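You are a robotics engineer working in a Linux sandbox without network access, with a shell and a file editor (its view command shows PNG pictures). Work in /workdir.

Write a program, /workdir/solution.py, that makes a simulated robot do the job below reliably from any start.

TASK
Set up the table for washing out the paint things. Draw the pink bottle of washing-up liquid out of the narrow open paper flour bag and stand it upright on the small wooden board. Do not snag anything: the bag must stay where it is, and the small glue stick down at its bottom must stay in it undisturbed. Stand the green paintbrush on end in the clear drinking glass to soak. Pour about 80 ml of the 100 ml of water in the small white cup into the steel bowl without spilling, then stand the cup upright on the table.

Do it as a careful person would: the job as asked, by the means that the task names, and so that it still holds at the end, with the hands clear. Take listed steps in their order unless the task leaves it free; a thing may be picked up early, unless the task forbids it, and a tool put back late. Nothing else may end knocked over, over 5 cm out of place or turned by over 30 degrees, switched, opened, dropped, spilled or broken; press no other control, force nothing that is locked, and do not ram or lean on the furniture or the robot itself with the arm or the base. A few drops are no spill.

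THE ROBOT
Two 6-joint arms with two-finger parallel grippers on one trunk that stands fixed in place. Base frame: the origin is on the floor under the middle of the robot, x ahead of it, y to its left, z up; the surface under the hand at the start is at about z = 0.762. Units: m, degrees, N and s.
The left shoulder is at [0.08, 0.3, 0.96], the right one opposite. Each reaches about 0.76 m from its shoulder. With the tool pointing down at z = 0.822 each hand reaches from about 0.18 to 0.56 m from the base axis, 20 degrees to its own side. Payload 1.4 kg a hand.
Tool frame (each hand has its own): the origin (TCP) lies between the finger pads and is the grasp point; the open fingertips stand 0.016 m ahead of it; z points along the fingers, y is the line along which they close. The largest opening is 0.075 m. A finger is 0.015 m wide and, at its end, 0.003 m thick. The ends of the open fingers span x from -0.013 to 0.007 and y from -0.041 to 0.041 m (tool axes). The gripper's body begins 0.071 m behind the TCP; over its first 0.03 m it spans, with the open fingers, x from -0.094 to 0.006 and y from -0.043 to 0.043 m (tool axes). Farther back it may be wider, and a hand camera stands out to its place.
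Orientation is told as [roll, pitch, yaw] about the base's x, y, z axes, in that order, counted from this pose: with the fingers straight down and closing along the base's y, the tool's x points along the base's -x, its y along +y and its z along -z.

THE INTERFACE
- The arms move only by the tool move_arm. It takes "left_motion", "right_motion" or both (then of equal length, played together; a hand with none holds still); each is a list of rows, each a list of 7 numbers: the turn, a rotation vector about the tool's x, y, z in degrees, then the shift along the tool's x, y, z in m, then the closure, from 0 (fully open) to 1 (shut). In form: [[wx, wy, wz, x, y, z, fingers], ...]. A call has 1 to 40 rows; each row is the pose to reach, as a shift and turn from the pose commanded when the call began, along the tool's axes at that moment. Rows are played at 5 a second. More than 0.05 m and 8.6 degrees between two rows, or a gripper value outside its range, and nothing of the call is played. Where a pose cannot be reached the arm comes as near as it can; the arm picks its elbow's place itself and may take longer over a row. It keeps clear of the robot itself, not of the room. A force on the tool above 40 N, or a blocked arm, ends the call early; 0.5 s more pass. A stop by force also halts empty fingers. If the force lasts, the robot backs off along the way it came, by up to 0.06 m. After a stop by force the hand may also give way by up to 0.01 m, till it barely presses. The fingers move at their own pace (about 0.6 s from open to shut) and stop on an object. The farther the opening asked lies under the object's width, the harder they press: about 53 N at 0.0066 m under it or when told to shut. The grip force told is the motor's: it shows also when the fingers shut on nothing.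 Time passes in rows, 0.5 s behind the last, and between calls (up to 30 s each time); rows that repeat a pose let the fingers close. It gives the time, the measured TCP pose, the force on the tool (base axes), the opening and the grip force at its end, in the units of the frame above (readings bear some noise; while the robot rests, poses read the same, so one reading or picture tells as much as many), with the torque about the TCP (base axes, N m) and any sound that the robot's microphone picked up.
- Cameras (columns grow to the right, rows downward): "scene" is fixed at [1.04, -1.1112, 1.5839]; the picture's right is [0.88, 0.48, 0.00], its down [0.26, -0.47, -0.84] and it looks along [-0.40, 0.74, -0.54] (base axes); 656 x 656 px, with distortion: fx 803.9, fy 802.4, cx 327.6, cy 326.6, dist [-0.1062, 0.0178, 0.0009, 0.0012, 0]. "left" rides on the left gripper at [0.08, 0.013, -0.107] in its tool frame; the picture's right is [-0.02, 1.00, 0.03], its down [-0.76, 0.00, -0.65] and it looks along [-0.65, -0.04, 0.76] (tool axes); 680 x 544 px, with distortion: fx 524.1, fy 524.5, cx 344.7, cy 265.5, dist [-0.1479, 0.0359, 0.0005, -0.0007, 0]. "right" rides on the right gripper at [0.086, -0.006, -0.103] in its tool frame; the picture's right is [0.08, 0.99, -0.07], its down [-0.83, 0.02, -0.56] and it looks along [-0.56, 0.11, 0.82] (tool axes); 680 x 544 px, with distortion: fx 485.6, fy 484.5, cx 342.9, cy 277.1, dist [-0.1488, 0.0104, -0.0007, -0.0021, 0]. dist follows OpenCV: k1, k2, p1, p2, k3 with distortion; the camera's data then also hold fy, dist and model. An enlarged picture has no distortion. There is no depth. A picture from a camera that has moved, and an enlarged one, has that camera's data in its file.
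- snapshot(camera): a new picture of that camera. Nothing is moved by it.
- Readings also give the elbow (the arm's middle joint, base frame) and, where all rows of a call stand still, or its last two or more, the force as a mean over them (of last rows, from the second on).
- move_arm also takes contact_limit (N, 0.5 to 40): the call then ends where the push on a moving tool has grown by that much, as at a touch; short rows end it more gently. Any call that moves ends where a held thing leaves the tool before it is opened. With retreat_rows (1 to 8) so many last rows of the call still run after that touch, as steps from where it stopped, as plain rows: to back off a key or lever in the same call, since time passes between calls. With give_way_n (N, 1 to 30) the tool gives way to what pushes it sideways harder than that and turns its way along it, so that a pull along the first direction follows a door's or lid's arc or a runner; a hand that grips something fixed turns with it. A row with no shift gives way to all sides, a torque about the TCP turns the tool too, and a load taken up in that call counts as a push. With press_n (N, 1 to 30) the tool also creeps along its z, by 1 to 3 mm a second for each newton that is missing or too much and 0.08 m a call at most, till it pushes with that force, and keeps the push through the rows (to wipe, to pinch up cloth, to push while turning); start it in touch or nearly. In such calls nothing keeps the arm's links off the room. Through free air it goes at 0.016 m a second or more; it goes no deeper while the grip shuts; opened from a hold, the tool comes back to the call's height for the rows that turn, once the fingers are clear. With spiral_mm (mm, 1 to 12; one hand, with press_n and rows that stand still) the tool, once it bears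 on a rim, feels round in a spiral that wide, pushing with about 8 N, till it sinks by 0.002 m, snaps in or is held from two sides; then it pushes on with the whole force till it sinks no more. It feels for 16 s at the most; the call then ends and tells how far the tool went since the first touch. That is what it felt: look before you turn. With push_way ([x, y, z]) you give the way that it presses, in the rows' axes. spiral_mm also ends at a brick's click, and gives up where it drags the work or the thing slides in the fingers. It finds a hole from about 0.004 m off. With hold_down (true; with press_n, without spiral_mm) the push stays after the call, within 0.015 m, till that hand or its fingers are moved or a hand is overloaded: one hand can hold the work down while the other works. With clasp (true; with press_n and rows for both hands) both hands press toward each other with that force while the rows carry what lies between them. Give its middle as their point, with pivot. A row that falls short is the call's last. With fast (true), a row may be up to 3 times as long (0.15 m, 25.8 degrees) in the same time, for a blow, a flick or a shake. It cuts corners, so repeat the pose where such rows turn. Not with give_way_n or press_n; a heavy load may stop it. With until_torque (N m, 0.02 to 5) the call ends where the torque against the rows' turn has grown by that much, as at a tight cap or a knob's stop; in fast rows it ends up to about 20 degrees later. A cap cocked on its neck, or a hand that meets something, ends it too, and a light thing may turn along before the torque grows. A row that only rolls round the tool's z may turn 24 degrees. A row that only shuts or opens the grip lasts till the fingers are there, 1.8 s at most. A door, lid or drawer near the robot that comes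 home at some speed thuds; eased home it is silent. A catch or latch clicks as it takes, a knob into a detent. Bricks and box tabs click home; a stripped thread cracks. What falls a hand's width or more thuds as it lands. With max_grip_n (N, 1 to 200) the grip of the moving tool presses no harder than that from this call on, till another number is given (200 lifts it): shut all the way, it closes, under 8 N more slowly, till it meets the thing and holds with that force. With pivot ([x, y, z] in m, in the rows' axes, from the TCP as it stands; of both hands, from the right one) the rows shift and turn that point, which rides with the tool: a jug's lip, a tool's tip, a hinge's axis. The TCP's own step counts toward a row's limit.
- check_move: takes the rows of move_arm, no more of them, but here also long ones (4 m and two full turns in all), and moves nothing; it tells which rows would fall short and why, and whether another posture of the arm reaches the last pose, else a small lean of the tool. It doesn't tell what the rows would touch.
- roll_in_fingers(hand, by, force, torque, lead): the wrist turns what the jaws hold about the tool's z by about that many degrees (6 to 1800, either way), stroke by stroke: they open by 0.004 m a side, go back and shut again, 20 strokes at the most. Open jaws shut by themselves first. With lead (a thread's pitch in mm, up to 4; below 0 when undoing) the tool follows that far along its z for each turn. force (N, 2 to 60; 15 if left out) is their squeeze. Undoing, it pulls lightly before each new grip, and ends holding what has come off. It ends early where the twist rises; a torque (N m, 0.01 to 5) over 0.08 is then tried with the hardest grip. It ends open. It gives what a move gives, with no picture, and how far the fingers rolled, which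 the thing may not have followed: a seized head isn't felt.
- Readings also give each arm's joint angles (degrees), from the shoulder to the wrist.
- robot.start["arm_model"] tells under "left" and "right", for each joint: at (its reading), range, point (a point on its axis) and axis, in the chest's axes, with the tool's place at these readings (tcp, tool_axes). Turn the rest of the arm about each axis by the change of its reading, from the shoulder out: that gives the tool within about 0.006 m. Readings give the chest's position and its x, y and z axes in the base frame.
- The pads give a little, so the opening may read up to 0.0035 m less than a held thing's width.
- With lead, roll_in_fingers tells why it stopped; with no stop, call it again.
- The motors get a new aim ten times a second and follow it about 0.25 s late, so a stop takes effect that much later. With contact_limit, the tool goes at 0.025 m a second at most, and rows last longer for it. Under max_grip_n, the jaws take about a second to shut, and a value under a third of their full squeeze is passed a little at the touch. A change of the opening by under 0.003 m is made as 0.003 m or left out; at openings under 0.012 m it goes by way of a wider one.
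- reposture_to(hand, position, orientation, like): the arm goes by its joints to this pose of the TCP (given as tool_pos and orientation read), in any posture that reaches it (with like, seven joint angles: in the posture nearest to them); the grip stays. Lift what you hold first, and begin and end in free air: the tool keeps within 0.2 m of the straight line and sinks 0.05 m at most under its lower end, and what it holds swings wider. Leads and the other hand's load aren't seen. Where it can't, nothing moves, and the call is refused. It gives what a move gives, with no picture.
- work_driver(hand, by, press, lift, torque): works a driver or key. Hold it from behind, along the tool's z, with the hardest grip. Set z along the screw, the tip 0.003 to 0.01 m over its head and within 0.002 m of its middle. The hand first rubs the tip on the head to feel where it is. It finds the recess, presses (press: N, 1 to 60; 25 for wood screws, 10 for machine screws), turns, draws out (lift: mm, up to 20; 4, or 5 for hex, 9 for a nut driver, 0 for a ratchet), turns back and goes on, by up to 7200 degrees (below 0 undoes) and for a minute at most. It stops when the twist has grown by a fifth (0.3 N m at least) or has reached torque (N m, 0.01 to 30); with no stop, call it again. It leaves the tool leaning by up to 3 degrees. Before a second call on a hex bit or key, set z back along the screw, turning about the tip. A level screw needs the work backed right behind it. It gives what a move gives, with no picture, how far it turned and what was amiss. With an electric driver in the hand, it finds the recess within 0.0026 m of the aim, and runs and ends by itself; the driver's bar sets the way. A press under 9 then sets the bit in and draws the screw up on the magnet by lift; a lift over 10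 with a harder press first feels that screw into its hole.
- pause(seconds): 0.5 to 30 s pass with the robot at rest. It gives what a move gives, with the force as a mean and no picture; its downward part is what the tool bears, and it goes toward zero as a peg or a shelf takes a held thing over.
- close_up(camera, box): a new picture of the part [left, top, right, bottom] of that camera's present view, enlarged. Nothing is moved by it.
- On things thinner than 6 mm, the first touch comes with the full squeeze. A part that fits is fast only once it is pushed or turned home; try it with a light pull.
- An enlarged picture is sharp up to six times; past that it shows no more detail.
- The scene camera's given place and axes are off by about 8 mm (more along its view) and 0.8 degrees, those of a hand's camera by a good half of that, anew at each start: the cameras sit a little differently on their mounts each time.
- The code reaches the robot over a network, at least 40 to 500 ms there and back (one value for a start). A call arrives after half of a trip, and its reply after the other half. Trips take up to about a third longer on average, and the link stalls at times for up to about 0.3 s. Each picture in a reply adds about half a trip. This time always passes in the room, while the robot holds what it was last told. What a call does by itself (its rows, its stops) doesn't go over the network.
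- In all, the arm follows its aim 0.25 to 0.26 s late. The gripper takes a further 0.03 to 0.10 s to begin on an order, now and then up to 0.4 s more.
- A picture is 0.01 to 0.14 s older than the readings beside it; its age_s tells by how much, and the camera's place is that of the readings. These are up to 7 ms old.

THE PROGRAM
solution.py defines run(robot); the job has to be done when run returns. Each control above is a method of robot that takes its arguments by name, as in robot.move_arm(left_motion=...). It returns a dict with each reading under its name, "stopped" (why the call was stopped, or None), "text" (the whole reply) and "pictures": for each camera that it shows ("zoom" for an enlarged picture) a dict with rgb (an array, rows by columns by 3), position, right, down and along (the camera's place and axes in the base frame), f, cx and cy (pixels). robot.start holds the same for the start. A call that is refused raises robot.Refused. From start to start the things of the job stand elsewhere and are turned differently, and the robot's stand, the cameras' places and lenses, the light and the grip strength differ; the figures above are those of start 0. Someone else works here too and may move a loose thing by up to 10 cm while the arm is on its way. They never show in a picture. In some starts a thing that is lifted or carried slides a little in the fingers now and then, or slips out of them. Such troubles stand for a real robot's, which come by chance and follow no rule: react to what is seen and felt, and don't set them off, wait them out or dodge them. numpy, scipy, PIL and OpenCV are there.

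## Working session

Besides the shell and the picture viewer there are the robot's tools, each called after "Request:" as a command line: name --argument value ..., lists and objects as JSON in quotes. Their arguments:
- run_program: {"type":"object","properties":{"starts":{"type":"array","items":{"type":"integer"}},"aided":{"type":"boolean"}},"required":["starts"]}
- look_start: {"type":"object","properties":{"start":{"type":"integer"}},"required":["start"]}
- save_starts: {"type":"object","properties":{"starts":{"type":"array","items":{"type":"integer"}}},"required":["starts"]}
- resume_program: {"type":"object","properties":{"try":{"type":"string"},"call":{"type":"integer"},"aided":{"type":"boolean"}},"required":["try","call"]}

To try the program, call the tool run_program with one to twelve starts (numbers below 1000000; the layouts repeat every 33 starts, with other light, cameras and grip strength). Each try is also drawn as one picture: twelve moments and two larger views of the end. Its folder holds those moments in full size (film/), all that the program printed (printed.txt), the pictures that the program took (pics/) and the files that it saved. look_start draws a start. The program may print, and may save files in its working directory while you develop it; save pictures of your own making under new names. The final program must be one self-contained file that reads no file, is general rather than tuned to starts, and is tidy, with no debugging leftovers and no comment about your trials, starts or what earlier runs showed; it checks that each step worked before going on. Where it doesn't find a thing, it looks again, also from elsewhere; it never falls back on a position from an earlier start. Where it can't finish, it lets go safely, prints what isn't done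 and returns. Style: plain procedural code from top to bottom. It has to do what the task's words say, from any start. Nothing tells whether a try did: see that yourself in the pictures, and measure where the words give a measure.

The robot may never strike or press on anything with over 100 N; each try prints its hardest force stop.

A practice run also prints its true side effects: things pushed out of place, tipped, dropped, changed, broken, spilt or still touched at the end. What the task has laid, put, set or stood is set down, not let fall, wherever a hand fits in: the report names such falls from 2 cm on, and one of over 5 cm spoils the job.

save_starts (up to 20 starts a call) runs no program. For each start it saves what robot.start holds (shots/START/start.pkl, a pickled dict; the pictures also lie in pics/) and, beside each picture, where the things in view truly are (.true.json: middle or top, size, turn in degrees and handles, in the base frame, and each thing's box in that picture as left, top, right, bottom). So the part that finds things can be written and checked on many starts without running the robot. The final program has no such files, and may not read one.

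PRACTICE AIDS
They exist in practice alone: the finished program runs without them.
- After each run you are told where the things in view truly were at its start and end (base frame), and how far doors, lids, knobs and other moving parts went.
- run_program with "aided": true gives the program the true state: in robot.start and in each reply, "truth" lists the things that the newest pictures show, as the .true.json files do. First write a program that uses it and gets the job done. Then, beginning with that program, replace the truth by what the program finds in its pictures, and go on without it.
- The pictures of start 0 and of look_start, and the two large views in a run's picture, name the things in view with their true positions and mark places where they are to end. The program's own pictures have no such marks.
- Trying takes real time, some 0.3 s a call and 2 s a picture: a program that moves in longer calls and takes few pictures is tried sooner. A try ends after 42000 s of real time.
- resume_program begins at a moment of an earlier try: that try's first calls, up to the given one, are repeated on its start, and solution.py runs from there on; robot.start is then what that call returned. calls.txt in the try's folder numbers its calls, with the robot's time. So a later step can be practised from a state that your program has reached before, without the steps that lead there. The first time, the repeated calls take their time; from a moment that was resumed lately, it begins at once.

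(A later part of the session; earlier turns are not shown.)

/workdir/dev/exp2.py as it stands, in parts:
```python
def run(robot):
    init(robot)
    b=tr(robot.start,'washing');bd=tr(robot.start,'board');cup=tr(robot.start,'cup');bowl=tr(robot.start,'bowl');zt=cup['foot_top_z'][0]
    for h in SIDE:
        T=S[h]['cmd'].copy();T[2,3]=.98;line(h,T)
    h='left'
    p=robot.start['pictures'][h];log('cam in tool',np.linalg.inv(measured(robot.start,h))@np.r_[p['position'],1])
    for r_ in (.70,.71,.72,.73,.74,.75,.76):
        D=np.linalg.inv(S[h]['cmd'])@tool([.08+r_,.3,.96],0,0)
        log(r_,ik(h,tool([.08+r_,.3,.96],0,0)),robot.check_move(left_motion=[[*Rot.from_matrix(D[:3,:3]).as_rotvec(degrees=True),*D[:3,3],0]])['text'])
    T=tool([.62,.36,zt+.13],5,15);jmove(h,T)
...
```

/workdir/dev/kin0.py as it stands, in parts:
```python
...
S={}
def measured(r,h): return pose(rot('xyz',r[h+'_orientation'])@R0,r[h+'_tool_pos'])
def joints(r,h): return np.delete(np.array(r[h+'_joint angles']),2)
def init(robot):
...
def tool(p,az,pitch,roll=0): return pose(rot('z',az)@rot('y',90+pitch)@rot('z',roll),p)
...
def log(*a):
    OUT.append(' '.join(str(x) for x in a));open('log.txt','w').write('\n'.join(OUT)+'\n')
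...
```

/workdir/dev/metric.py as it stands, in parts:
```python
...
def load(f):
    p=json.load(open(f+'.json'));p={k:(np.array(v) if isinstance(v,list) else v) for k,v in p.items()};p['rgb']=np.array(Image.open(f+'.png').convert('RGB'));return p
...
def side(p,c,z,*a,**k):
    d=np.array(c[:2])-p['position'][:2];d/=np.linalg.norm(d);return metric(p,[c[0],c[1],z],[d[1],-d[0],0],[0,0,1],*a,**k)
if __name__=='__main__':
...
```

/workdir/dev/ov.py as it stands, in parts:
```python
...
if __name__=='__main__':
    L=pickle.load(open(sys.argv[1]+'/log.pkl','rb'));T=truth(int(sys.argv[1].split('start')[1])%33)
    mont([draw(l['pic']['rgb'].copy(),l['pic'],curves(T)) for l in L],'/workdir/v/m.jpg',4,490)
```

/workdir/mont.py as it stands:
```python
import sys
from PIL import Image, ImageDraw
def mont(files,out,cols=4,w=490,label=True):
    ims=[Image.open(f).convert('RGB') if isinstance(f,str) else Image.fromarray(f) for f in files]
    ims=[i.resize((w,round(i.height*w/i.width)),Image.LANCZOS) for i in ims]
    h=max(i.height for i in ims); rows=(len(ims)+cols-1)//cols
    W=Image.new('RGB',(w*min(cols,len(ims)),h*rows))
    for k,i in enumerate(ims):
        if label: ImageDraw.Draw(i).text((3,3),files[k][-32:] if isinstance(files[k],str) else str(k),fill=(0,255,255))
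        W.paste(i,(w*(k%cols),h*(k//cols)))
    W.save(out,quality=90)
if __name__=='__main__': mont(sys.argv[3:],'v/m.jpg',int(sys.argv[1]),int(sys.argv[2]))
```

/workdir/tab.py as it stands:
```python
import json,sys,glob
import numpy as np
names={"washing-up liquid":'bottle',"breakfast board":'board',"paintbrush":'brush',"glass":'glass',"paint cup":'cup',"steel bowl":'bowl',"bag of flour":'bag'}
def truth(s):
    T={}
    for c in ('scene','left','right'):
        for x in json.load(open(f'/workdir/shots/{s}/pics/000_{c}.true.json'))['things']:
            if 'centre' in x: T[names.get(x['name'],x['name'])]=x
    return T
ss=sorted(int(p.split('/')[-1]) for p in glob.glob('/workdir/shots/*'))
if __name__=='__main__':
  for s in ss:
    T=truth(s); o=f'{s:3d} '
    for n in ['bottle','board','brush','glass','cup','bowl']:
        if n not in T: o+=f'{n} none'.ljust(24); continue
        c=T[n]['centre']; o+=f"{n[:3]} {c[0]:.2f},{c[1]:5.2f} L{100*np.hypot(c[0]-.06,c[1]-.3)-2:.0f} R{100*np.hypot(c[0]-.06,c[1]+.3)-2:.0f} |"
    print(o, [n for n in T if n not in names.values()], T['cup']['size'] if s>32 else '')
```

View /workdir/v/m.jpg

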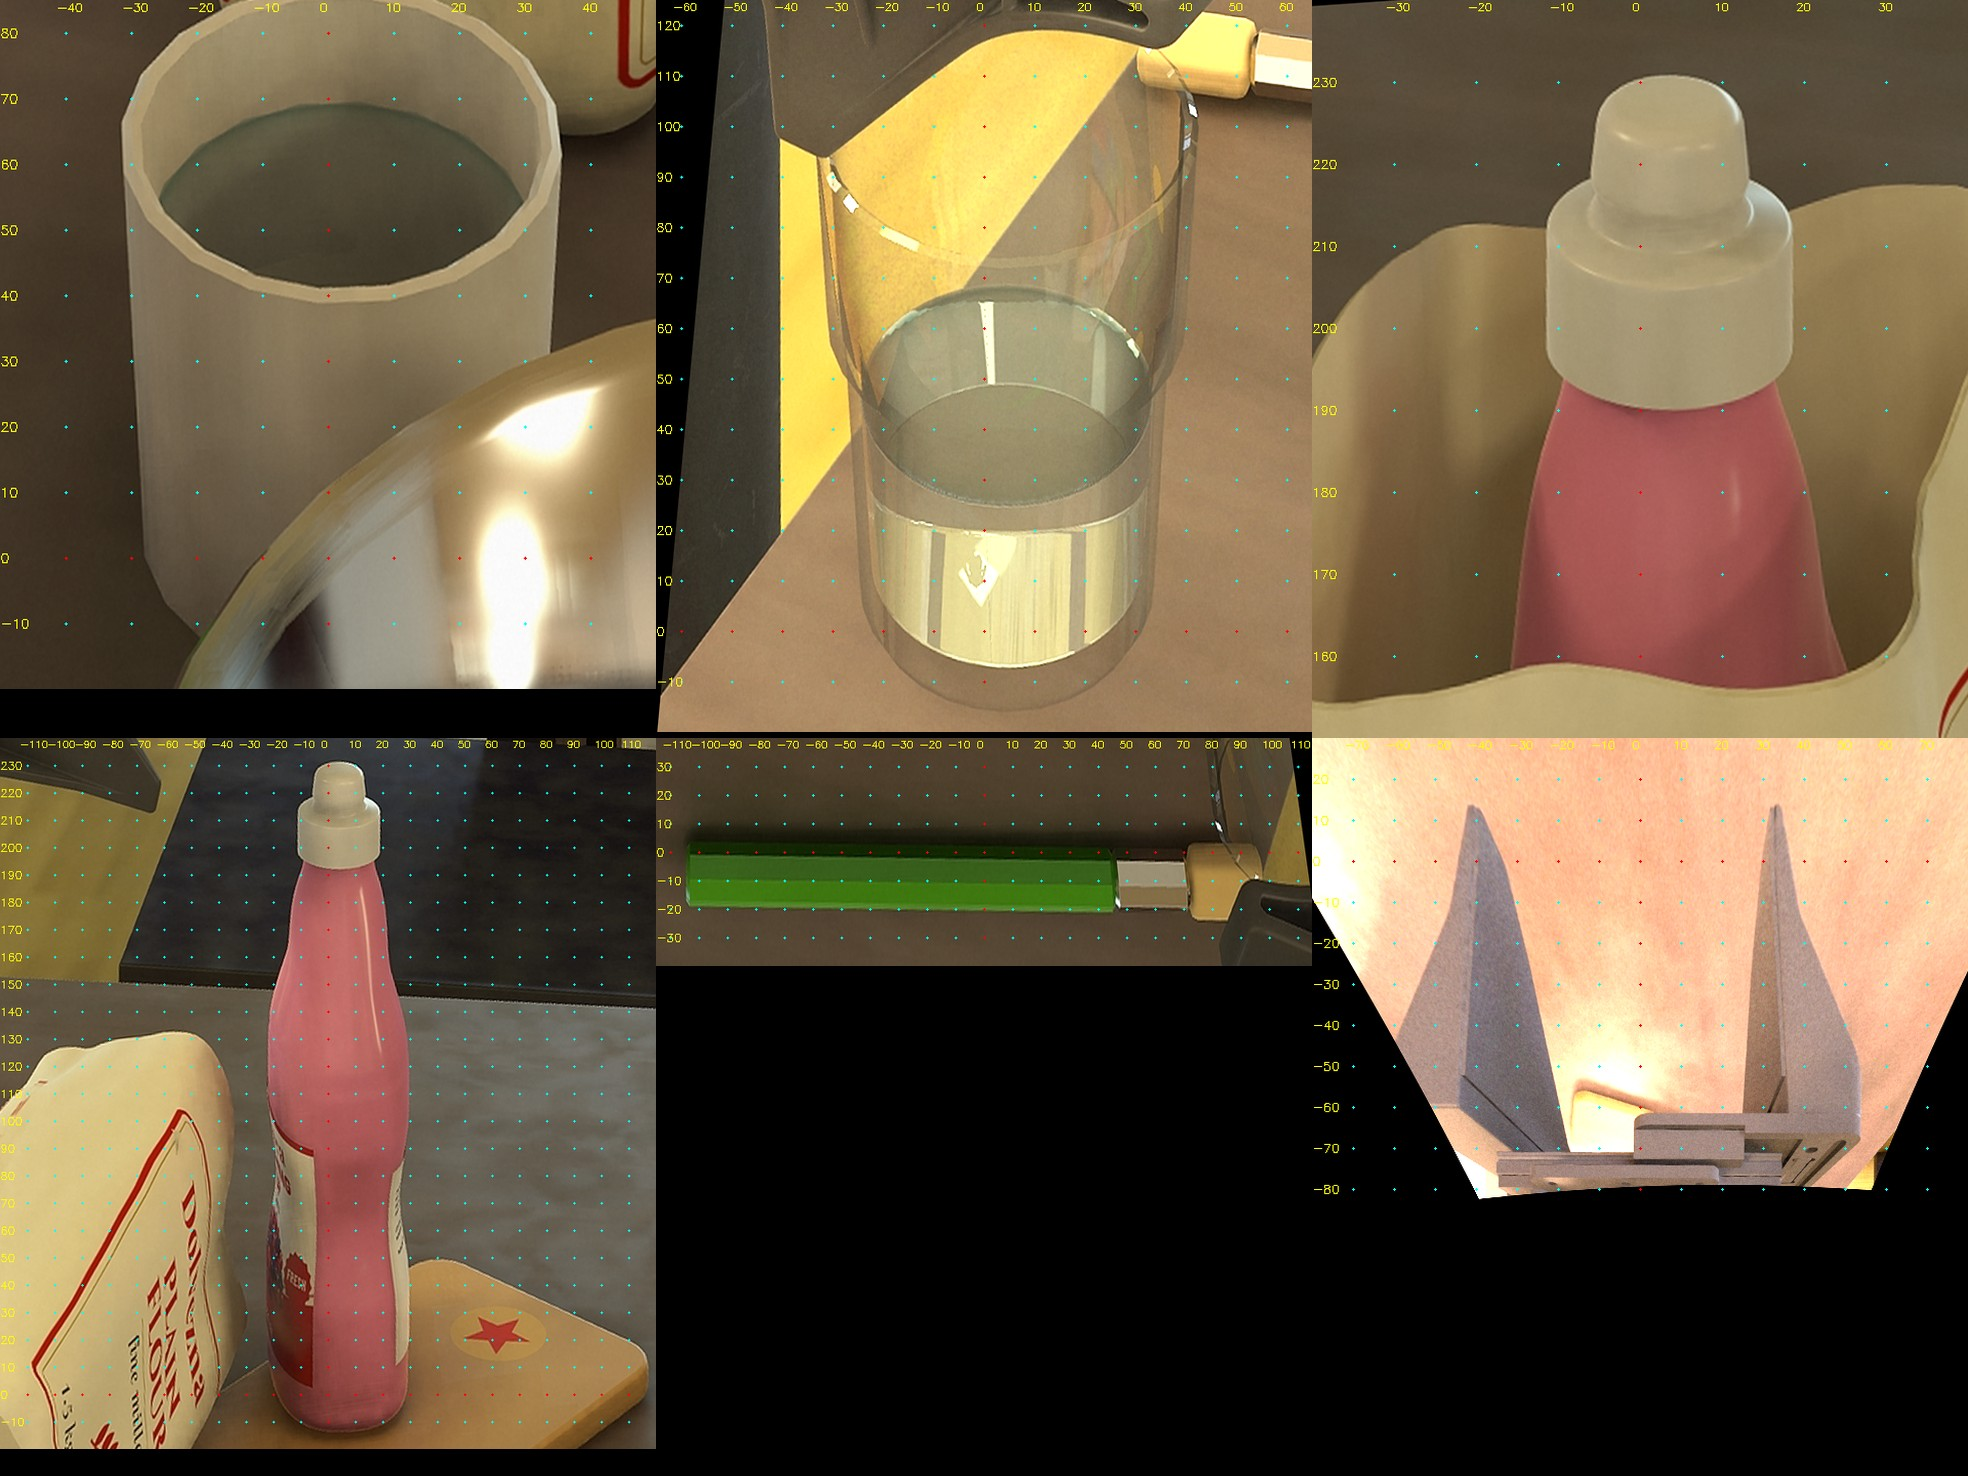

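```bash
cd /workdir; mkdir -p src; cat > src/a_geom.py <<'E'
"""Set up the table for washing paint things: bottle onto the board, brush into the glass, water into the bowl."""
import cv2
import numpy as np
from scipy import ndimage
from scipy.spatial.transform import Rotation

# Lengths are in metres and angles in radians. A pose is a 4 x 4 matrix; most helpers also take stacks of them.
DEG = np.pi / 180
UP = np.array([0.0, 0.0, 1.0])


# ---------------------------------------------------------------- poses

def turn(axis, angle):
    """Rotation about the x (0), y (1) or z (2) axis."""
    angle = np.asarray(angle, float)
    i, j = (axis + 1) % 3, (axis + 2) % 3
    rot = np.zeros(angle.shape + (3, 3))
    rot[..., axis, axis] = 1
    rot[..., i, i] = rot[..., j, j] = np.cos(angle)
    rot[..., j, i] = np.sin(angle)
    rot[..., i, j] = -np.sin(angle)
    return rot


def from_vector(vector):
    vector = np.array(vector, float)
    return Rotation.from_rotvec(vector.reshape(-1, 3)).as_matrix().reshape(vector.shape + (3,))


def to_vector(rot):
    return Rotation.from_matrix(rot.reshape(-1, 3, 3)).as_rotvec().reshape(rot.shape[:-1])


def pose(rot=np.eye(3), at=(0, 0, 0)):
    at = np.asarray(at, float)
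    out = np.zeros(np.broadcast_shapes(rot.shape[:-2], at.shape[:-1]) + (4, 4))
    out[..., :3, :3], out[..., :3, 3], out[..., 3, 3] = rot, at, 1
    return out


def inverse(frame):
    rot = np.swapaxes(frame[..., :3, :3], -1, -2)
    return pose(rot, -(rot @ frame[..., :3, 3:])[..., 0])


def carried(frame, points):
    """Points given in a frame, in the axes that the frame is given in."""
    return np.asarray(points) @ np.swapaxes(frame[..., :3, :3], -1, -2) + frame[..., None, :3, 3]


def shifted(frame, by):
    return pose(frame[..., :3, :3], frame[..., :3, 3] + by)


def nudged(frame, change):
    """The frame shifted by change[:3] and turned about its own origin by change[3:]."""
    return pose(from_vector(change[..., 3:]) @ frame[..., :3, :3], frame[..., :3, 3] + change[..., :3])


def difference(a, b):
    """The change that nudges frame a onto frame b."""
    rot = b[..., :3, :3] @ np.swapaxes(a[..., :3, :3], -1, -2)
    return np.concatenate([b[..., :3, 3] - a[..., :3, 3], to_vector(rot)], -1)


def xyz(x, y, z):
    return np.stack(np.broadcast_arrays(x, y, z), -1).astype(float)


def length(vector):
    return np.linalg.norm(vector, axis=-1)


def unit(vector):
    return vector / (length(vector)[..., None] + 1e-12)


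def heading(vector):
    return np.arctan2(vector[..., 1], vector[..., 0])


# ---------------------------------------------------------------- the arms

SIDE = {"left": -1.0, "right": 1.0}
UPPER_ARM, FOREARM, ELBOW_CRANK, WRIST, SHOULDER_OUT = 0.264, 0.2522, 13.76 * DEG, 0.0739, 0.02
WRIST_TO_TCP = np.array([0.044, 0.0, 0.1664])
JOINT_LOW = np.array([-148, -88, 17, -88, 2, -118]) * DEG
JOINT_HIGH = np.array([173, 118, 175, 88, 178, 118]) * DEG


def shoulder(hand):
    return np.array([0.06, -0.3 * SIDE[hand], 0.96])


def arm_frames(hand, q):
    """Frames at the six joints, then the tool's, for joint angles q."""
    side = SIDE[hand]
    steps = [(turn(2, side * q[..., 0]), shoulder(hand)),
             (turn(1, q[..., 1]), [SHOULDER_OUT, 0, 0]),
             (turn(1, q[..., 2] - ELBOW_CRANK), [0, 0, UPPER_ARM]),
             (turn(1, q[..., 3] + ELBOW_CRANK), [0, 0, FOREARM]),
             (turn(0, side * (q[..., 4] - np.pi / 2)), [0, 0, WRIST]),
             (turn(2, side * q[..., 5]), [0, 0, 0]),
             (np.eye(3), WRIST_TO_TCP)]
    frames = [pose(*steps[0])]
    for step in steps[1:]:
        frames.append(frames[-1] @ pose(*step))
    return frames


def tool_at(hand, q):
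    return arm_frames(hand, q)[-1]


def joints_for(hand, tool):
    """Joint angles that give a tool pose, limits aside; NaN where the arm is too short."""
    side = SIDE[hand]
    wrist = tool[..., :3, 3] - tool[..., :3, :3] @ WRIST_TO_TCP - shoulder(hand)
    swing = heading(wrist)
    rot = turn(2, -swing) @ tool[..., :3, :3]
    pitch = (np.arctan2(rot[..., 0, 2], rot[..., 2, 2]) + 1) % (2 * np.pi) - 1
    out = length(wrist[..., :2]) - SHOULDER_OUT - WRIST * np.sin(pitch)
    up = wrist[..., 2] - WRIST * np.cos(pitch)
    cosine = (out ** 2 + up ** 2 - UPPER_ARM ** 2 - FOREARM ** 2) / (2 * UPPER_ARM * FOREARM)
    bend = np.arccos(np.where(abs(cosine) <= 1, cosine, np.nan))
    lean = np.arctan2(out, up) - np.arctan2(FOREARM * np.sin(bend), UPPER_ARM + FOREARM * np.cos(bend))
    elbow = bend + ELBOW_CRANK
    return np.stack([side * swing, lean, elbow, pitch - lean - elbow,
                     np.pi / 2 - side * np.arcsin(np.clip(rot[..., 1, 2], -1, 1)),
                     side * np.arctan2(rot[..., 1, 0], rot[..., 1, 1])], -1)


def joint_room(q):
    """The least angle left to any joint limit; negative where the posture can't be had."""
    return np.nan_to_num(np.minimum(q - JOINT_LOW, JOINT_HIGH - q).min(-1), nan=-1.0)


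def levers(hand, q, point):
    """Torque on each joint from one newton of weight hanging at a point of the tool."""
    frames = arm_frames(hand, q)
    at = carried(frames[-1], [point])[..., 0, :]
    signs = [SIDE[hand], 1, 1, 1, SIDE[hand], SIDE[hand]]
    return np.stack([-sign * np.cross(frame[..., :3, axis], at - frame[..., :3, 3])[..., 2]
                     for frame, axis, sign in zip(frames, [2, 1, 1, 1, 0, 2], signs)], -1)


def pointing(azimuth, pitch):
    """Tool axes with the fingers pitched below the horizontal, closing level, and the hand camera underneath."""
    return turn(2, azimuth) @ turn(1, np.pi / 2 + pitch)

E
cat > src/b_vision.py <<'E'

# ---------------------------------------------------------------- the things' shapes

# A thing's frame lies in the middle of its foot with z up; the brush's lies in its middle with x toward the bristles.
CUP_HEIGHT, CUP_TOP, CUP_FOOT, CUP_WALL, CUP_FLOOR = 0.060, 0.0333, 0.0303, 0.0025, 0.005
BOWL_HEIGHT, BOWL_TOP = 0.092, 0.110
GLASS_HEIGHT, GLASS_TOP, GLASS_FLOOR = 0.096, 0.037, 0.009
BOTTLE_HEIGHT, COLLAR_HEIGHT, COLLAR_RADIUS = 0.225, 0.203, 0.015
BOARD_HALF = np.array([0.055, 0.09, 0.006])
BAG_HALF, BAG_FLOOR = np.array([0.0605, 0.0405, 0.094]), 0.003
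BRUSH_HALF, BRUSH_RADIUS = 0.101, 0.0065

# Colour axes along which a thing stands out from what is behind it; ANY takes every kind of edge.
ANY = np.zeros(3)
LIGHT = unit(np.array([1.0, 1.0, 1.0]))
GREEN = unit(np.array([-1.0, 1.6, -0.6]))
PINK = unit(np.array([0.7, -1.2, 0.5]))
WOOD = unit(np.array([1.0, 0.1, -1.0]))


def arc(radius, z, middle=0.0, half=np.pi):
    angle = middle + np.linspace(-half, half, 49)
    return xyz(radius * np.cos(angle), radius * np.sin(angle), z)


def grazing(eye, radius, z, slope):
    """How far round from the eye's side a cone's wall turns out of sight."""
    return np.arccos(np.clip((radius + slope * (eye[2] - z)) / (length(eye[:2]) + 1e-9), -1, 1))


def flanks(eye, low, high):
    """The two outline edges of a cone's wall between two (radius, z) rings."""
    half = grazing(eye, *low, (high[0] - low[0]) / (high[1] - low[1]))
    radius, z = np.array([low, high]).T
    angles = [heading(eye) - half, heading(eye) + half] if 0.1 < half < 3.0 else []
    return [xyz(radius * np.cos(a), radius * np.sin(a), z) for a in angles]


def cup_edges(eye):
    front, half = heading(eye), grazing(eye, CUP_FOOT, 0, (CUP_TOP - CUP_FOOT) / CUP_HEIGHT)
    middle, top = UP * CUP_HEIGHT / 2, UP * CUP_HEIGHT
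    edges = [(line, middle, ANY) for line in flanks(eye, (CUP_FOOT, 0), (CUP_TOP, CUP_HEIGHT))]
    near, far = (front, half), (front + np.pi, np.pi - half)
    edges.append((arc(CUP_FOOT, 0, *(near if eye[2] > 0 else far)), middle, ANY))
    edges.append((arc(CUP_TOP, CUP_HEIGHT, *(far if eye[2] > CUP_HEIGHT else near)), middle, ANY))
    if eye[2] - CUP_HEIGHT > 0.1 * length(eye):
        edges.append((arc(CUP_TOP - CUP_WALL, CUP_HEIGHT), top, -LIGHT))
    return edges


def bowl_edges(eye):
    return [(arc(BOWL_TOP, BOWL_HEIGHT - 0.001), UP * BOWL_HEIGHT, ANY)]


def glass_edges(eye):
    front, half = heading(eye), grazing(eye, 0.0285, 0, 0.055)
    lines = flanks(eye, (0.0345, 0.055), (GLASS_TOP, 0.094)) + flanks(eye, (0.0287, 0.005), (0.031, 0.043))
    lines += [arc(GLASS_TOP - 0.001, GLASS_HEIGHT), arc(0.0285, 0.043), arc(0.028, 0.001, front, half),
              arc(0.026, GLASS_FLOOR, front, half)]
    return [(line, UP * 0.05, ANY) for line in lines]


def bottle_edges(eye):
    front, half = heading(eye), grazing(eye, COLLAR_RADIUS, 0, 0)
    cap = flanks(eye, (COLLAR_RADIUS, 0.196), (COLLAR_RADIUS, 0.208)) + flanks(eye, (0.0097, 0.215), (0.009, 0.222))
    edges = [(line, UP * 0.21, ANY) for line in cap + [arc(0.0083, 0.2237, front + np.pi, np.pi - half)]]
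    edges.append((arc(COLLAR_RADIUS, 0.195, front, 0.8 * half), UP * 0.21, -PINK))
    neck = [flanks(eye, (0.0175, 0.175), (0.014, 0.188))]
    return edges + [(line, UP * 0.18, PINK) for lines in neck for line in lines]


def board_edges(eye):
    corner = 0.016
    angle = np.concatenate([np.linspace(k, k + 1, 8) for k in range(4)] + [[0.0]]) * np.pi / 2
    signs = np.repeat([[1, 1, 0], [-1, 1, 0], [-1, -1, 0], [1, -1, 0], [1, 1, 0]], [8, 8, 8, 8, 1], axis=0)
    outward = xyz(np.cos(angle), np.sin(angle), 0)
    line = signs * (BOARD_HALF - corner) + corner * outward
    line[:, 2] = np.where(((eye - line) * outward).sum(1) > 0, 0.0015, 0.0105)
    return [(line, UP * 0.006, WOOD)]


def brush_edges(eye):
    side = unit(np.cross([1.0, 0, 0], eye))
    toward = np.cross(side, [1.0, 0, 0])
    across = np.linspace(-0.9, 0.9, 7)[:, None]
    near = BRUSH_RADIUS * (np.sin(across) * side + np.cos(across) * toward)
    edges = [(xyz([-0.098, 0.047], 0, 0) + s * BRUSH_RADIUS * side, 0 * UP, GREEN) for s in (-1, 1)]
    ends = [((near if eye[0] > -BRUSH_HALF else -near) + [-BRUSH_HALF, 0, 0], 0 * UP, GREEN),
            (near + [0.05, 0, 0], 0 * UP, GREEN)]
    return edges + 3 * ends


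def finger_edges(eye):
    """The outline of the wide open fingers, in the tool's frame."""
    outer = np.array([[0.007, 0.0397, 0.015], [0.007, 0.0437, -0.011], [0.007, 0.054, -0.041]])
    inner = np.array([[-0.013, 0.0375, 0.013], [-0.04, 0.0375, -0.032]])
    return [(line * [1, s, 1], xyz(0.007, s * 0.0375, -0.02), ANY) for line in (outer, inner) for s in (-1, 1)]


# For each thing: its edges as seen from an eye, and the middle and radius of a ball that holds them.
SHAPES = {"cup": (cup_edges, [0, 0, 0.03], 0.045), "bowl": (bowl_edges, [0, 0, 0.09], 0.11),
          "glass": (glass_edges, [0, 0, 0.05], 0.06), "bottle": (bottle_edges, [0, 0, 0.195], 0.035),
          "board": (board_edges, [0, 0, 0.006], 0.105), "brush": (brush_edges, [-0.02, 0, 0], 0.085),
          "fingers": (finger_edges, [0, 0, -0.01], 0.06)}


def edge_points(name, eye):
    """Evenly spaced points on a thing's edges, each with its tangent, a point on the inner side and its colour axis."""
    make, _, radius = SHAPES[name]
    rows = []
    for line, inside, colour in make(eye):
        run = np.r_[0, np.cumsum(length(np.diff(line, axis=0)))]
        count = int(round(run[-1] / (radius / 16)))
        for s in (np.arange(count) + 0.5) / max(count, 1) * run[-1]:
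            k = min(np.searchsorted(run, s), len(run) - 1)
            tangent = unit(line[k] - line[k - 1])
            rows.append([line[k] + tangent * (s - run[k]), tangent, inside, colour])
    return np.array(rows).transpose(1, 0, 2)


# ---------------------------------------------------------------- measuring in pictures

def told_camera(picture):
    u, _, vt = np.linalg.svd(np.array([picture["right"], picture["down"], picture["along"]]).T)
    return pose(u @ vt, picture["position"])


def pixels(picture, points):
    """Where points in the camera's own axes show in a picture; far outside it for those beside or behind the lens."""
    depth = np.maximum(points[..., 2], 1e-4)
    x, y = points[..., 0] / depth, points[..., 1] / depth
    k1, k2, p1, p2, k3 = picture.get("dist", np.zeros(5))
    r = np.minimum(x * x + y * y, 1.5)
    gain = 1 + r * (k1 + r * (k2 + r * k3))
    skew = 2 * np.clip(p2 * x + p1 * y, -0.01, 0.01)
    return np.stack([picture["f"] * (x * (gain + skew) + p2 * r) + picture["cx"],
                     picture.get("fy", picture["f"]) * (y * (gain + skew) + p1 * r) + picture["cy"]], -1)


def in_picture(picture, points, margin=3):
    at = pixels(picture, points)
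    return ((at > margin) & (at < np.array(picture["rgb"].shape[1::-1]) - 1 - margin)).all(-1)


def sample(image, at):
    """The image's values at an array of (column, row) places."""
    flat = np.clip(at, -1e4, 1e4).reshape(-1, at.shape[-2], 2).astype(np.float32)
    out = cv2.remap(image, flat[..., 0], flat[..., 1], cv2.INTER_LINEAR, borderMode=cv2.BORDER_REPLICATE)
    return out.reshape(at.shape[:-1] + image.shape[2:])


def straight_view(picture, middle, radius, slack):
    """The part of a picture around a point as an ideal camera aimed at that point would show it."""
    along = unit(middle)
    right = unit(np.cross([0, 1.0, 0], along))
    axes = np.array([right, np.cross(along, right), along]).T
    focal = min(110 * length(middle) / radius, 1.2 * picture["f"])
    half = int(focal * np.tan(min(1.15 * (radius + slack) / length(middle), 0.95))) + 12
    grid = (np.arange(2 * half + 1) - half) / focal
    rgb = cv2.GaussianBlur(picture["rgb"].astype(np.float32), (0, 0), max(0.4 * picture["f"] / focal, 0.3))
    image = sample(rgb, pixels(picture, xyz(grid[None], grid[:, None], 1) @ axes.T))
    return {"rgb": image, "f": focal, "cx": half, "cy": half, "axes": axes}


def slopes(image, blur):
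    """The image's colour gradients along columns and rows, scaled to the height of a step."""
    smooth = cv2.GaussianBlur(image, (0, 0), blur)
    return [cv2.Sobel(smooth, cv2.CV_32F, *order, scale=0.31 * np.hypot(blur, 1.0)) for order in ((1, 0), (0, 1))]


def edge_strength(gradients, at, normal, colour, contrast):
    """0 to 1: how clearly an edge with this outward normal and colour shows at each place."""
    gx, gy = (sample(g, at) for g in gradients)
    across = gx * normal[..., :1] + gy * normal[..., 1:]
    along = gx * normal[..., 1:] - gy * normal[..., :1]
    coloured = colour.any(-1)
    step = np.where(coloured, np.maximum(-(across * colour).sum(-1), 0), length(across))
    skew = np.where(coloured, abs((along * colour).sum(-1)), length(along))
    step = np.maximum(step - 1.5 * skew, 0)
    return step / (step + contrast)


def outline_in(view, frame, model):
    """Pixel places and outward normals of a thing's edge points."""
    points, tangents, insides, _ = model
    at, ahead, inside = (pixels(view, carried(frame, p)) for p in (points, points + 1e-3 * tangents, insides))
    normal = unit(ahead - at)[..., ::-1] * [1, -1]
    return at, normal * np.where(((at - inside) * normal).sum(-1) < 0, -1, 1)[..., None]


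def best_shift(view, frame, model, middle, slack, contrast):
    """Slide a thing's outline over the view, at several distances, and give the pose where it fits best."""
    centre = carried(frame, [middle])[0]
    span = slack * view["f"] / centre[2]
    step = np.clip(span / 22, 1.5, 4.0)
    gradients = slopes(view["rgb"], 0.6 * step)
    grid = np.arange(-int(span / step), int(span / step) + 1) * step
    shifts = np.stack(np.meshgrid(grid, grid), -1).reshape(-1, 2)
    shifts = shifts[length(shifts) <= span + 1e-6].astype(np.float32)
    depths = int(min(0.6 * slack, 0.02) / centre[2] / 0.03)
    best = (-1.0, frame)
    for nearer in np.arange(-depths, depths + 1) * 0.03:
        trial = shifted(frame, -nearer * centre)
        at, normal = (a.astype(np.float32) for a in outline_in(view, trial, model))
        score = edge_strength(gradients, at + shifts[:, None], normal, model[3].astype(np.float32), contrast).mean(1)
        if score.max() > best[0]:
            best = (score.max(), shifted(trial, np.r_[shifts[score.argmax()], 0] * centre[2] * (1 - nearer) / view["f"]))
    return best[1]


def measure(picture, name, guess, slack, unhidden, tilt=3 * DEG):
    """Fit a thing's edges near a guessed pose in the camera's axes.

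    Gives the pose, the information matrix of a nudge to it, and the share of edge points that were found;
    None if too little of the thing is in sight.
    """
    _, middle, radius = SHAPES[name]
    contrast = 5.0 if name == "glass" else 15.0

    def in_sight(frame):
        model = edge_points(name, inverse(frame)[:3, 3])
        points = carried(frame, model[0])
        keep = in_picture(picture, points) & unhidden(points)
        return model[:, keep] if keep.mean() > 0.4 else None

    model = in_sight(guess)
    if model is None:
        return None
    view = straight_view(picture, carried(guess, [middle])[0], radius, slack)
    aim = pose(view["axes"])
    first = frame = best_shift(view, inverse(aim) @ guess, model, middle, slack, contrast)
    gradients = slopes(view["rgb"], 0.8)
    offsets = np.arange(-10, 10.1, 0.5)
    prior = np.diag(np.repeat([0.01 + 0.02 * length(guess[:3, 3]), tilt], 3) ** -2.0)
    to_middle = pose(at=middle)
    for width in (4.0, 3.0, 2.5, 2.0, 1.5, 1.2, 1.0, 1.0):
        if width in (4.0, 2.0):
            model = in_sight(aim @ frame)
            if model is None:
                return None
        at, normal = outline_in(view, frame, model)
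        strength = edge_strength(gradients, at[:, None] + offsets[:, None] * normal[:, None],
                                 normal[:, None], model[3][:, None], contrast)
        before, here, after = strength[:, :-2], strength[:, 1:-1], strength[:, 2:]
        peak_at = offsets[1:-1] + 0.25 * np.clip((after - before) / (2 * here - before - after + 1e-6), -1, 1)
        pull = ((here > before) & (here >= after)) * here ** 2 * np.exp(-0.5 * (peak_at / width) ** 2)
        miss = (pull * peak_at).sum(1) / (pull.sum(1) + 1e-9)
        weight = pull.sum(1) / (pull.sum(1) + 0.1)
        trials = nudged(frame @ to_middle, 1e-5 * np.eye(6)) @ inverse(to_middle)
        slope = ((pixels(view, carried(trials, model[0])) - at) * normal).sum(-1).T / 1e-5
        information = slope.T @ (weight[:, None] * slope) / (2.5 * width) ** 2
        drift = difference(first @ to_middle, frame @ to_middle)
        change = np.linalg.solve(information + prior, slope.T @ (weight * miss) / (2.5 * width) ** 2 - prior @ drift)
        frame = nudged(frame @ to_middle, change) @ inverse(to_middle)
    both = np.kron(np.eye(2), view["axes"])
    return {"pose": aim @ frame, "information": both @ information @ both.T, "found": weight.mean(),
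            "dbg": (view, at, weight)}  #DBG

E
cat > dev/cal1.py <<'E'
import sys,pickle,time;sys.path.insert(0,'/workdir')
from tab import truth
from mont import mont
exec(open('/workdir/src/a_geom.py').read()+open('/workdir/src/b_vision.py').read())
def tpose(t,n):
    c=np.array(t['centre'],float)
    if n!='brush': c[2]=t['foot_top_z'][0]
    return pose(turn(2,t['yaw']*DEG),c)
def rq(r,h): return np.delete(np.array(r[h+'_joint angles']),2)*DEG
def rtool(r,h): return pose(Rotation.from_euler('xyz',r[h+'_orientation'],degrees=True).as_matrix()@np.diag([-1.,1,-1]),r[h+'_tool_pos'])
def dbgim(m,txt=''):
    view,at,w=m['dbg'];im=np.clip(view['rgb'],0,255).astype(np.uint8);s=330/im.shape[0];im=cv2.resize(im,None,fx=s,fy=s,interpolation=cv2.INTER_CUBIC)
    for a,k in zip(at,w): cv2.circle(im,tuple(np.round(((a+.5)*s-.5)*8).astype(int)),6,(0,255,255) if k>.5 else (255,0,0),-1,cv2.LINE_AA,3)
    cv2.putText(im,f"{m['found']:.2f} "+txt,(20,14),0,.45,(255,255,0));return im
def fmask(p,tool):
    m=np.zeros(p['rgb'].shape[:2],np.uint8);X=inverse(told_camera(p))@tool
    F=np.array([[.007,0,.016],[-.013,0,.016],[.007,.003,.016],[.007,.018,-.047],[.007,.018,-.07],[-.06,0,-.06],[-.06,.018,-.06],[.007,0,-.07]])+[0,.0375,0]
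    for P in (F,F*[1,-1,1],np.array([[x,y,z] for x in(.007,-.094) for y in(-.05,.05) for z in (-.06,-.085)])):
        cv2.fillConvexPoly(m,cv2.convexHull(np.clip(pixels(p,carried(X,P)),-2000,2000).astype(np.int32)),1)
    m=cv2.dilate(m,np.ones((21,21)))
    return lambda pts: sample(m.astype(np.float32),pixels(p,pts))<.5
if __name__=='__main__':
    ims=[];out=[]
    for d in sys.argv[1:]:
        s=int(d.split('start')[1]);T=truth(s%33)
        for i,l in enumerate(pickle.load(open(d+'/log.pkl','rb'))):
            p=l['pic'];h=l['cam'];un=fmask(p,rtool(l['r'],h)) if h!='scene' else (lambda x:True)
            for n in ('cup','bowl','glass','bottle','board','brush'):
                t=time.time();g=inverse(told_camera(p))@tpose(T[n],n);m=measure(p,n,g,.035 if h!='scene' else .025,un)
                if m is None: continue
                ims.append(dbgim(m,f'{s} {i} {time.time()-t:.2f}'));m.pop('dbg')
                out.append(dict(s=s,i=i,h=h,n=n,m=m,cam=told_camera(p),obj=tpose(T[n],n),q=rq(l['r'],h) if h!='scene' else None,tool=rtool(l['r'],h) if h!='scene' else None))
    pickle.dump(out,open('/workdir/v/cal1.pkl','wb'))
    mont(ims[:30],'/workdir/v/m.jpg',6,330)
E
python3 dev/cal1.py runs/004_start{0,33,66,99}
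```

```text
(no output)
```

View /workdir/v/m.jpg

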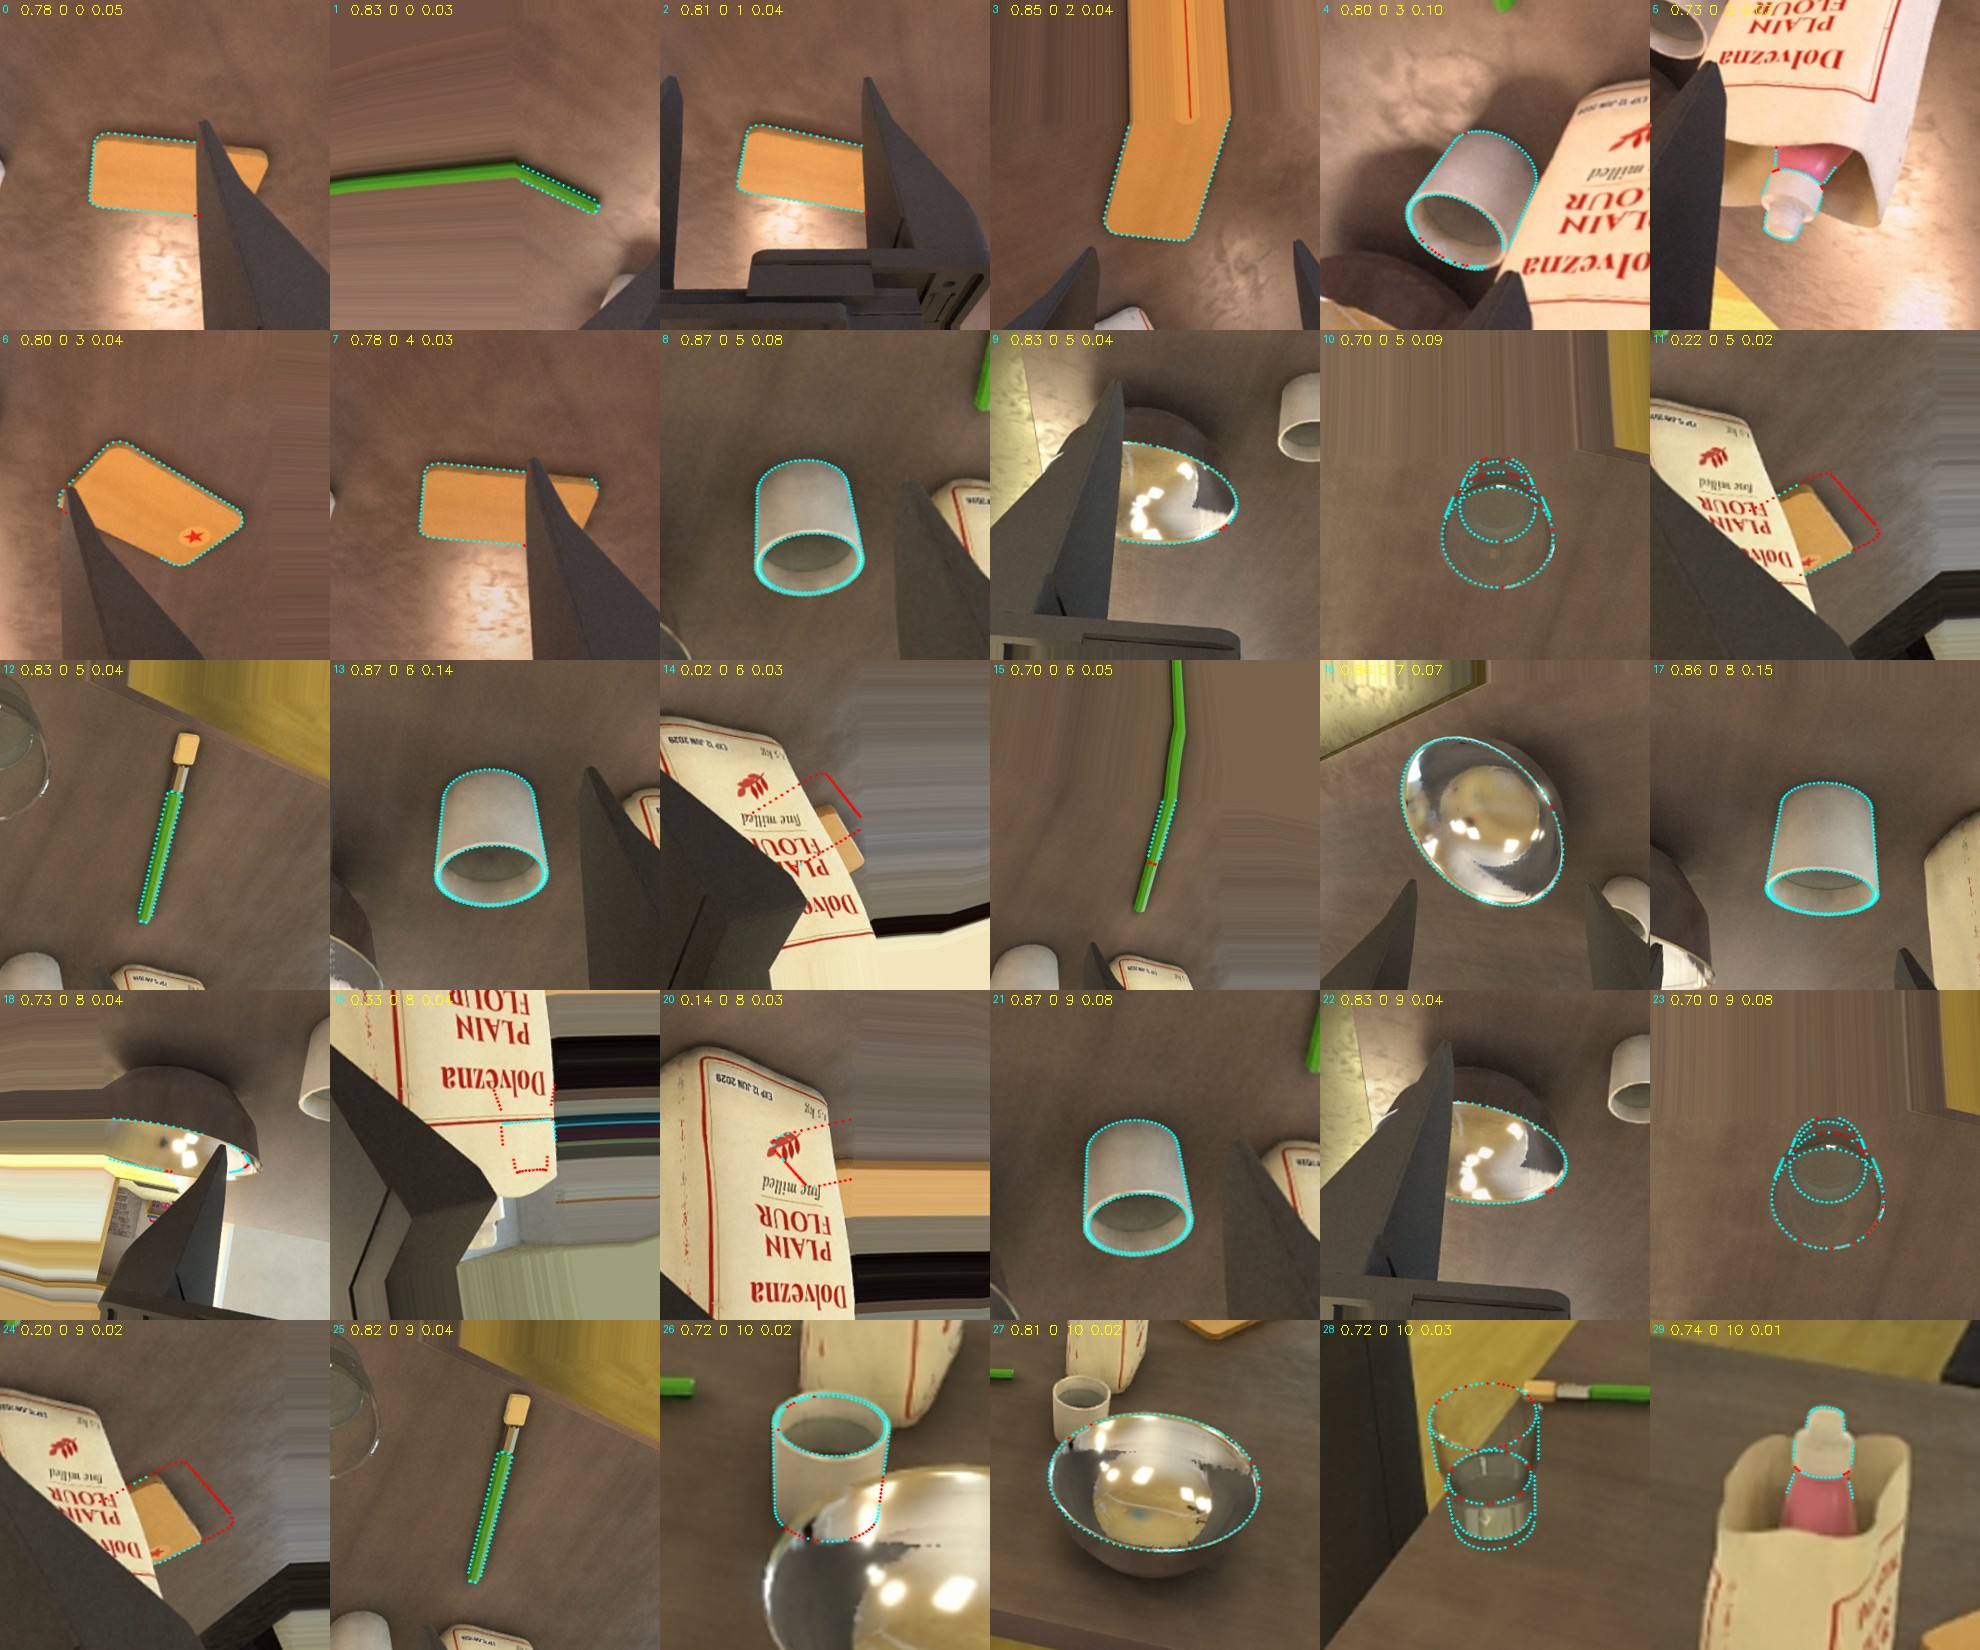

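```bash
cd /workdir; cat > src/c_room.py <<'E'

# ---------------------------------------------------------------- what may be run into

PLATFORM = (pose(at=[0.025, 0, 0.862]), np.array([0.115, 0.45, 0.032]))
MAST = (pose(at=[-0.04, 0, 0.89]), 0.045, 1.0)
BOWL_WALL = np.array([[0.0, 0.0], [0.05, 0.0], [0.09, 0.04], [BOWL_TOP, BOWL_HEIGHT]])

# Balls (x, y, z, radius) that cover the upper arm, the forearm and the wrist, by the number of the link's frame.
LINK_BALLS = {
    1: [[0, 0, 0.09, 0.036], [0, 0, 0.15, 0.036], [0, 0, 0.21, 0.036]],
    2: [[-0.02, 0, 0.01, 0.06], [-0.04, 0, 0.07, 0.04], [-0.03, 0, 0.12, 0.036], [-0.015, 0, 0.18, 0.036]],
    3: [[0, -0.015, 0, 0.04], [0, 0.015, 0, 0.04], [-0.04, 0, 0.035, 0.034], [-0.07, 0, 0.074, 0.04]]}


def hand_balls(arm):
    """Balls that cover the gripper and its camera, in the tool's frame."""
    half = arm["gap"] / 2
    finger = [[0.005, 0.001, 0.014, 0.002], [-0.011, 0.001, 0.014, 0.002], [0.004, 0.002, 0.0, 0.003],
              [0.003, 0.003, -0.014, 0.004], [-0.024, 0.003, -0.012, 0.004], [0.001, 0.006, -0.03, 0.007],
              [-0.036, 0.006, -0.034, 0.007], [-0.001, 0.009, -0.046, 0.01], [-0.001, 0.009, -0.063, 0.011],
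              [-0.03, 0.008, -0.058, 0.013], [-0.058, 0.008, -0.058, 0.012], [-0.086, 0.007, -0.063, 0.01]]
    balls = [[x, s * (half + y), z, r] for x, y, z, r in finger for s in (-1, 1)]
    balls += [[x, y, -0.074, 0.014] for x in (-0.005, -0.044, -0.082) for y in (-0.032, 0, 0.032)]
    balls += [[-0.044, 0, z, 0.034] for z in (-0.105, -0.135, -0.165)] + [[-0.08, 0, -0.098, 0.02]]
    camera = carried(arm["mount"], [[0, 0, -0.016]])[0]
    balls += [[*(camera + t * ([-0.015, 0, -0.13] - camera)), 0.009] for t in (0.3, 0.55, 0.8)]
    return np.array(balls + [[*camera, 0.019]])


def thing_balls(name):
    """Balls that cover a thing which is carried, in its own frame."""
    if name == "brush":
        return np.array([[x, 0, 0, 0.008] for x in np.linspace(-0.094, 0.094, 11)])
    if name == "bottle":
        return np.array([[x, 0, z, 0.027] for x in (-0.014, 0.014) for z in (0.022, 0.06, 0.1, 0.14)])
    return np.array([[(r - 0.003) * np.cos(a), (r - 0.003) * np.sin(a), z, 0.004] for a in np.arange(8) * np.pi / 4
                     for r, z in ((CUP_FOOT, 0.003), (CUP_TOP, CUP_HEIGHT - 0.003))])


def arm_balls(w, hand, q):
    """Middles and radii of the balls that cover an arm, for one posture or a stack of them."""
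    frames = arm_frames(hand, q)
    parts = [(frames[k], np.array(balls)) for k, balls in LINK_BALLS.items()] + [(frames[-1], hand_balls(w[hand]))]
    return (np.concatenate([carried(frame, balls[:, :3]) for frame, balls in parts], -2),
            np.concatenate([balls[:, 3] for _, balls in parts]))


def box_distance(points, frame, half):
    over = abs((points - frame[:3, 3]) @ frame[:3, :3]) - half
    return length(np.maximum(over, 0)) + np.minimum(over.max(-1), 0)


def drum_distance(points, frame, radius, height):
    local = (points - frame[:3, 3]) @ frame[:3, :3]
    out, up = length(local[..., :2]) - radius, abs(local[..., 2] - height / 2) - height / 2
    return np.hypot(np.maximum(out, 0), np.maximum(up, 0)) + np.minimum(np.maximum(out, up), 0)


def thing_distance(points, name, frame):
    if name == "bowl":
        local = points - frame[:3, 3]
        flat = np.stack([length(local[..., :2]), local[..., 2]], -1)
        return np.min([length(flat - a - np.clip((flat - a) @ (b - a) / ((b - a) @ (b - a)), 0, 1)[..., None] * (b - a))
                       for a, b in zip(BOWL_WALL, BOWL_WALL[1:])], 0)
    if name == "bottle":
        return np.minimum(drum_distance(points, frame, 0.038, 0.16), drum_distance(points, frame, 0.018, BOTTLE_HEIGHT))
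    if name in ("cup", "glass"):
        return drum_distance(points, frame, *((CUP_TOP, CUP_HEIGHT) if name == "cup" else (GLASS_TOP, GLASS_HEIGHT)))
    if name == "brush":
        return box_distance(points, frame, [BRUSH_HALF, 0.008, 0.008])
    half = BOARD_HALF if name == "board" else BAG_HALF
    return box_distance(points, shifted(frame, UP * half[2]), half)


def room_distance(w, points, skip=()):
    """Distance from points to the nearest thing on the table or fixed part of the robot."""
    gaps = [box_distance(points, *PLATFORM), drum_distance(points, *MAST)]
    gaps += [thing_distance(points, name, frame) for name, frame in standing_things(w).items() if name not in skip]
    return np.min(gaps, 0)


def clearance(w, hand, q, skip=(), load=None):
    """Free room around an arm and its load (name, pose in the tool). The table's level is well known, so it counts less."""
    points, radii = arm_balls(w, hand, np.nan_to_num(q))
    if load:
        balls = thing_balls(load[0])
        points = np.concatenate([points, carried(tool_at(hand, np.nan_to_num(q)) @ load[1], balls[:, :3])], -2)
        radii = np.r_[radii, balls[:, 3]]
    gap = np.minimum(room_distance(w, points, skip), points[..., 2] - table_height(w) + 0.014)
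    other = other_hand(hand)
    joints = [frame[:3, 3] for frame in arm_frames(other, w[other]["q"])[1:]]
    for a, b in zip(joints, joints[1:] + [(tool_at(other, w[other]["q"]) @ w[other]["mount"])[:3, 3]]):
        along = np.clip((points - a) @ (b - a) / ((b - a) @ (b - a) + 1e-9), 0, 1)
        gap = np.minimum(gap, length(points - a - along[..., None] * (b - a)) - 0.1)
    return np.where(joint_room(q) > 0, (gap - radii).min(-1), -1.0)


def other_hand(hand):
    return "left" if hand == "right" else "right"

E
cat > dev/t1.py <<'E'
import sys;sys.path.insert(0,'/workdir/dev')
exec(open('/workdir/dev/cal1.py').read().split("if __name__")[0]);exec(open('/workdir/src/c_room.py').read())
ims=[]
for s in (2,12,13):
    d=pickle.load(open(f'/workdir/shots/{s}/start.pkl','rb'));p=d['pictures']['scene'];im=np.clip(p['rgb']*1.6,0,255).astype(np.uint8);C=inverse(told_camera(p))
    c=np.array([[x,y,z] for x in(-1,1) for y in(-1,1) for z in(-1,1)]);P=pixels(p,carried(C@PLATFORM[0],c*PLATFORM[1])).astype(int)
    for i in range(8):
        for j in range(i):
            if abs(c[i]-c[j]).sum()==2: cv2.line(im,tuple(P[i]),tuple(P[j]),(0,255,255))
    cv2.polylines(im,[pixels(p,carried(C@MAST[0],arc(MAST[1],0))).astype(np.int32)],False,(0,255,255))
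    for h in SIDE:
        w={h:dict(gap=.075,mount=inverse(rtool(d,h))@told_camera(d['pictures'][h]))}
        X,r=arm_balls(w,h,rq(d,h));X=carried(C,X)
        for a,b,z in zip(pixels(p,X),r,X[:,2]): cv2.circle(im,tuple(a.astype(int)),int(b/z*p['f']),(0,255,0))
    ims.append(im)
mont(ims,'/workdir/v/m.jpg',3,656)
M=[]
for s in range(33):
    d=pickle.load(open(f'/workdir/shots/{s}/start.pkl','rb'))
    for h in SIDE: m=inverse(rtool(d,h))@told_camera(d['pictures'][h]);M.append(np.r_[m[:3,3],m[:3,2],m[:3,0]])
np.set_printoptions(precision=3,suppress=True);M=np.array(M);print(M.min(0),M.mean(0),M.max(0),sep='\n')
E
python3 dev/t1.py
```

```text
[ 0.077 -0.013 -0.108 -0.669 -0.133  0.735 -0.201  0.977 -0.079]
[ 0.083 -0.    -0.104 -0.605 -0.004  0.79   0.003  0.993  0.007]
[ 0.088  0.013 -0.101 -0.537  0.123  0.839  0.214  1.     0.112]
```

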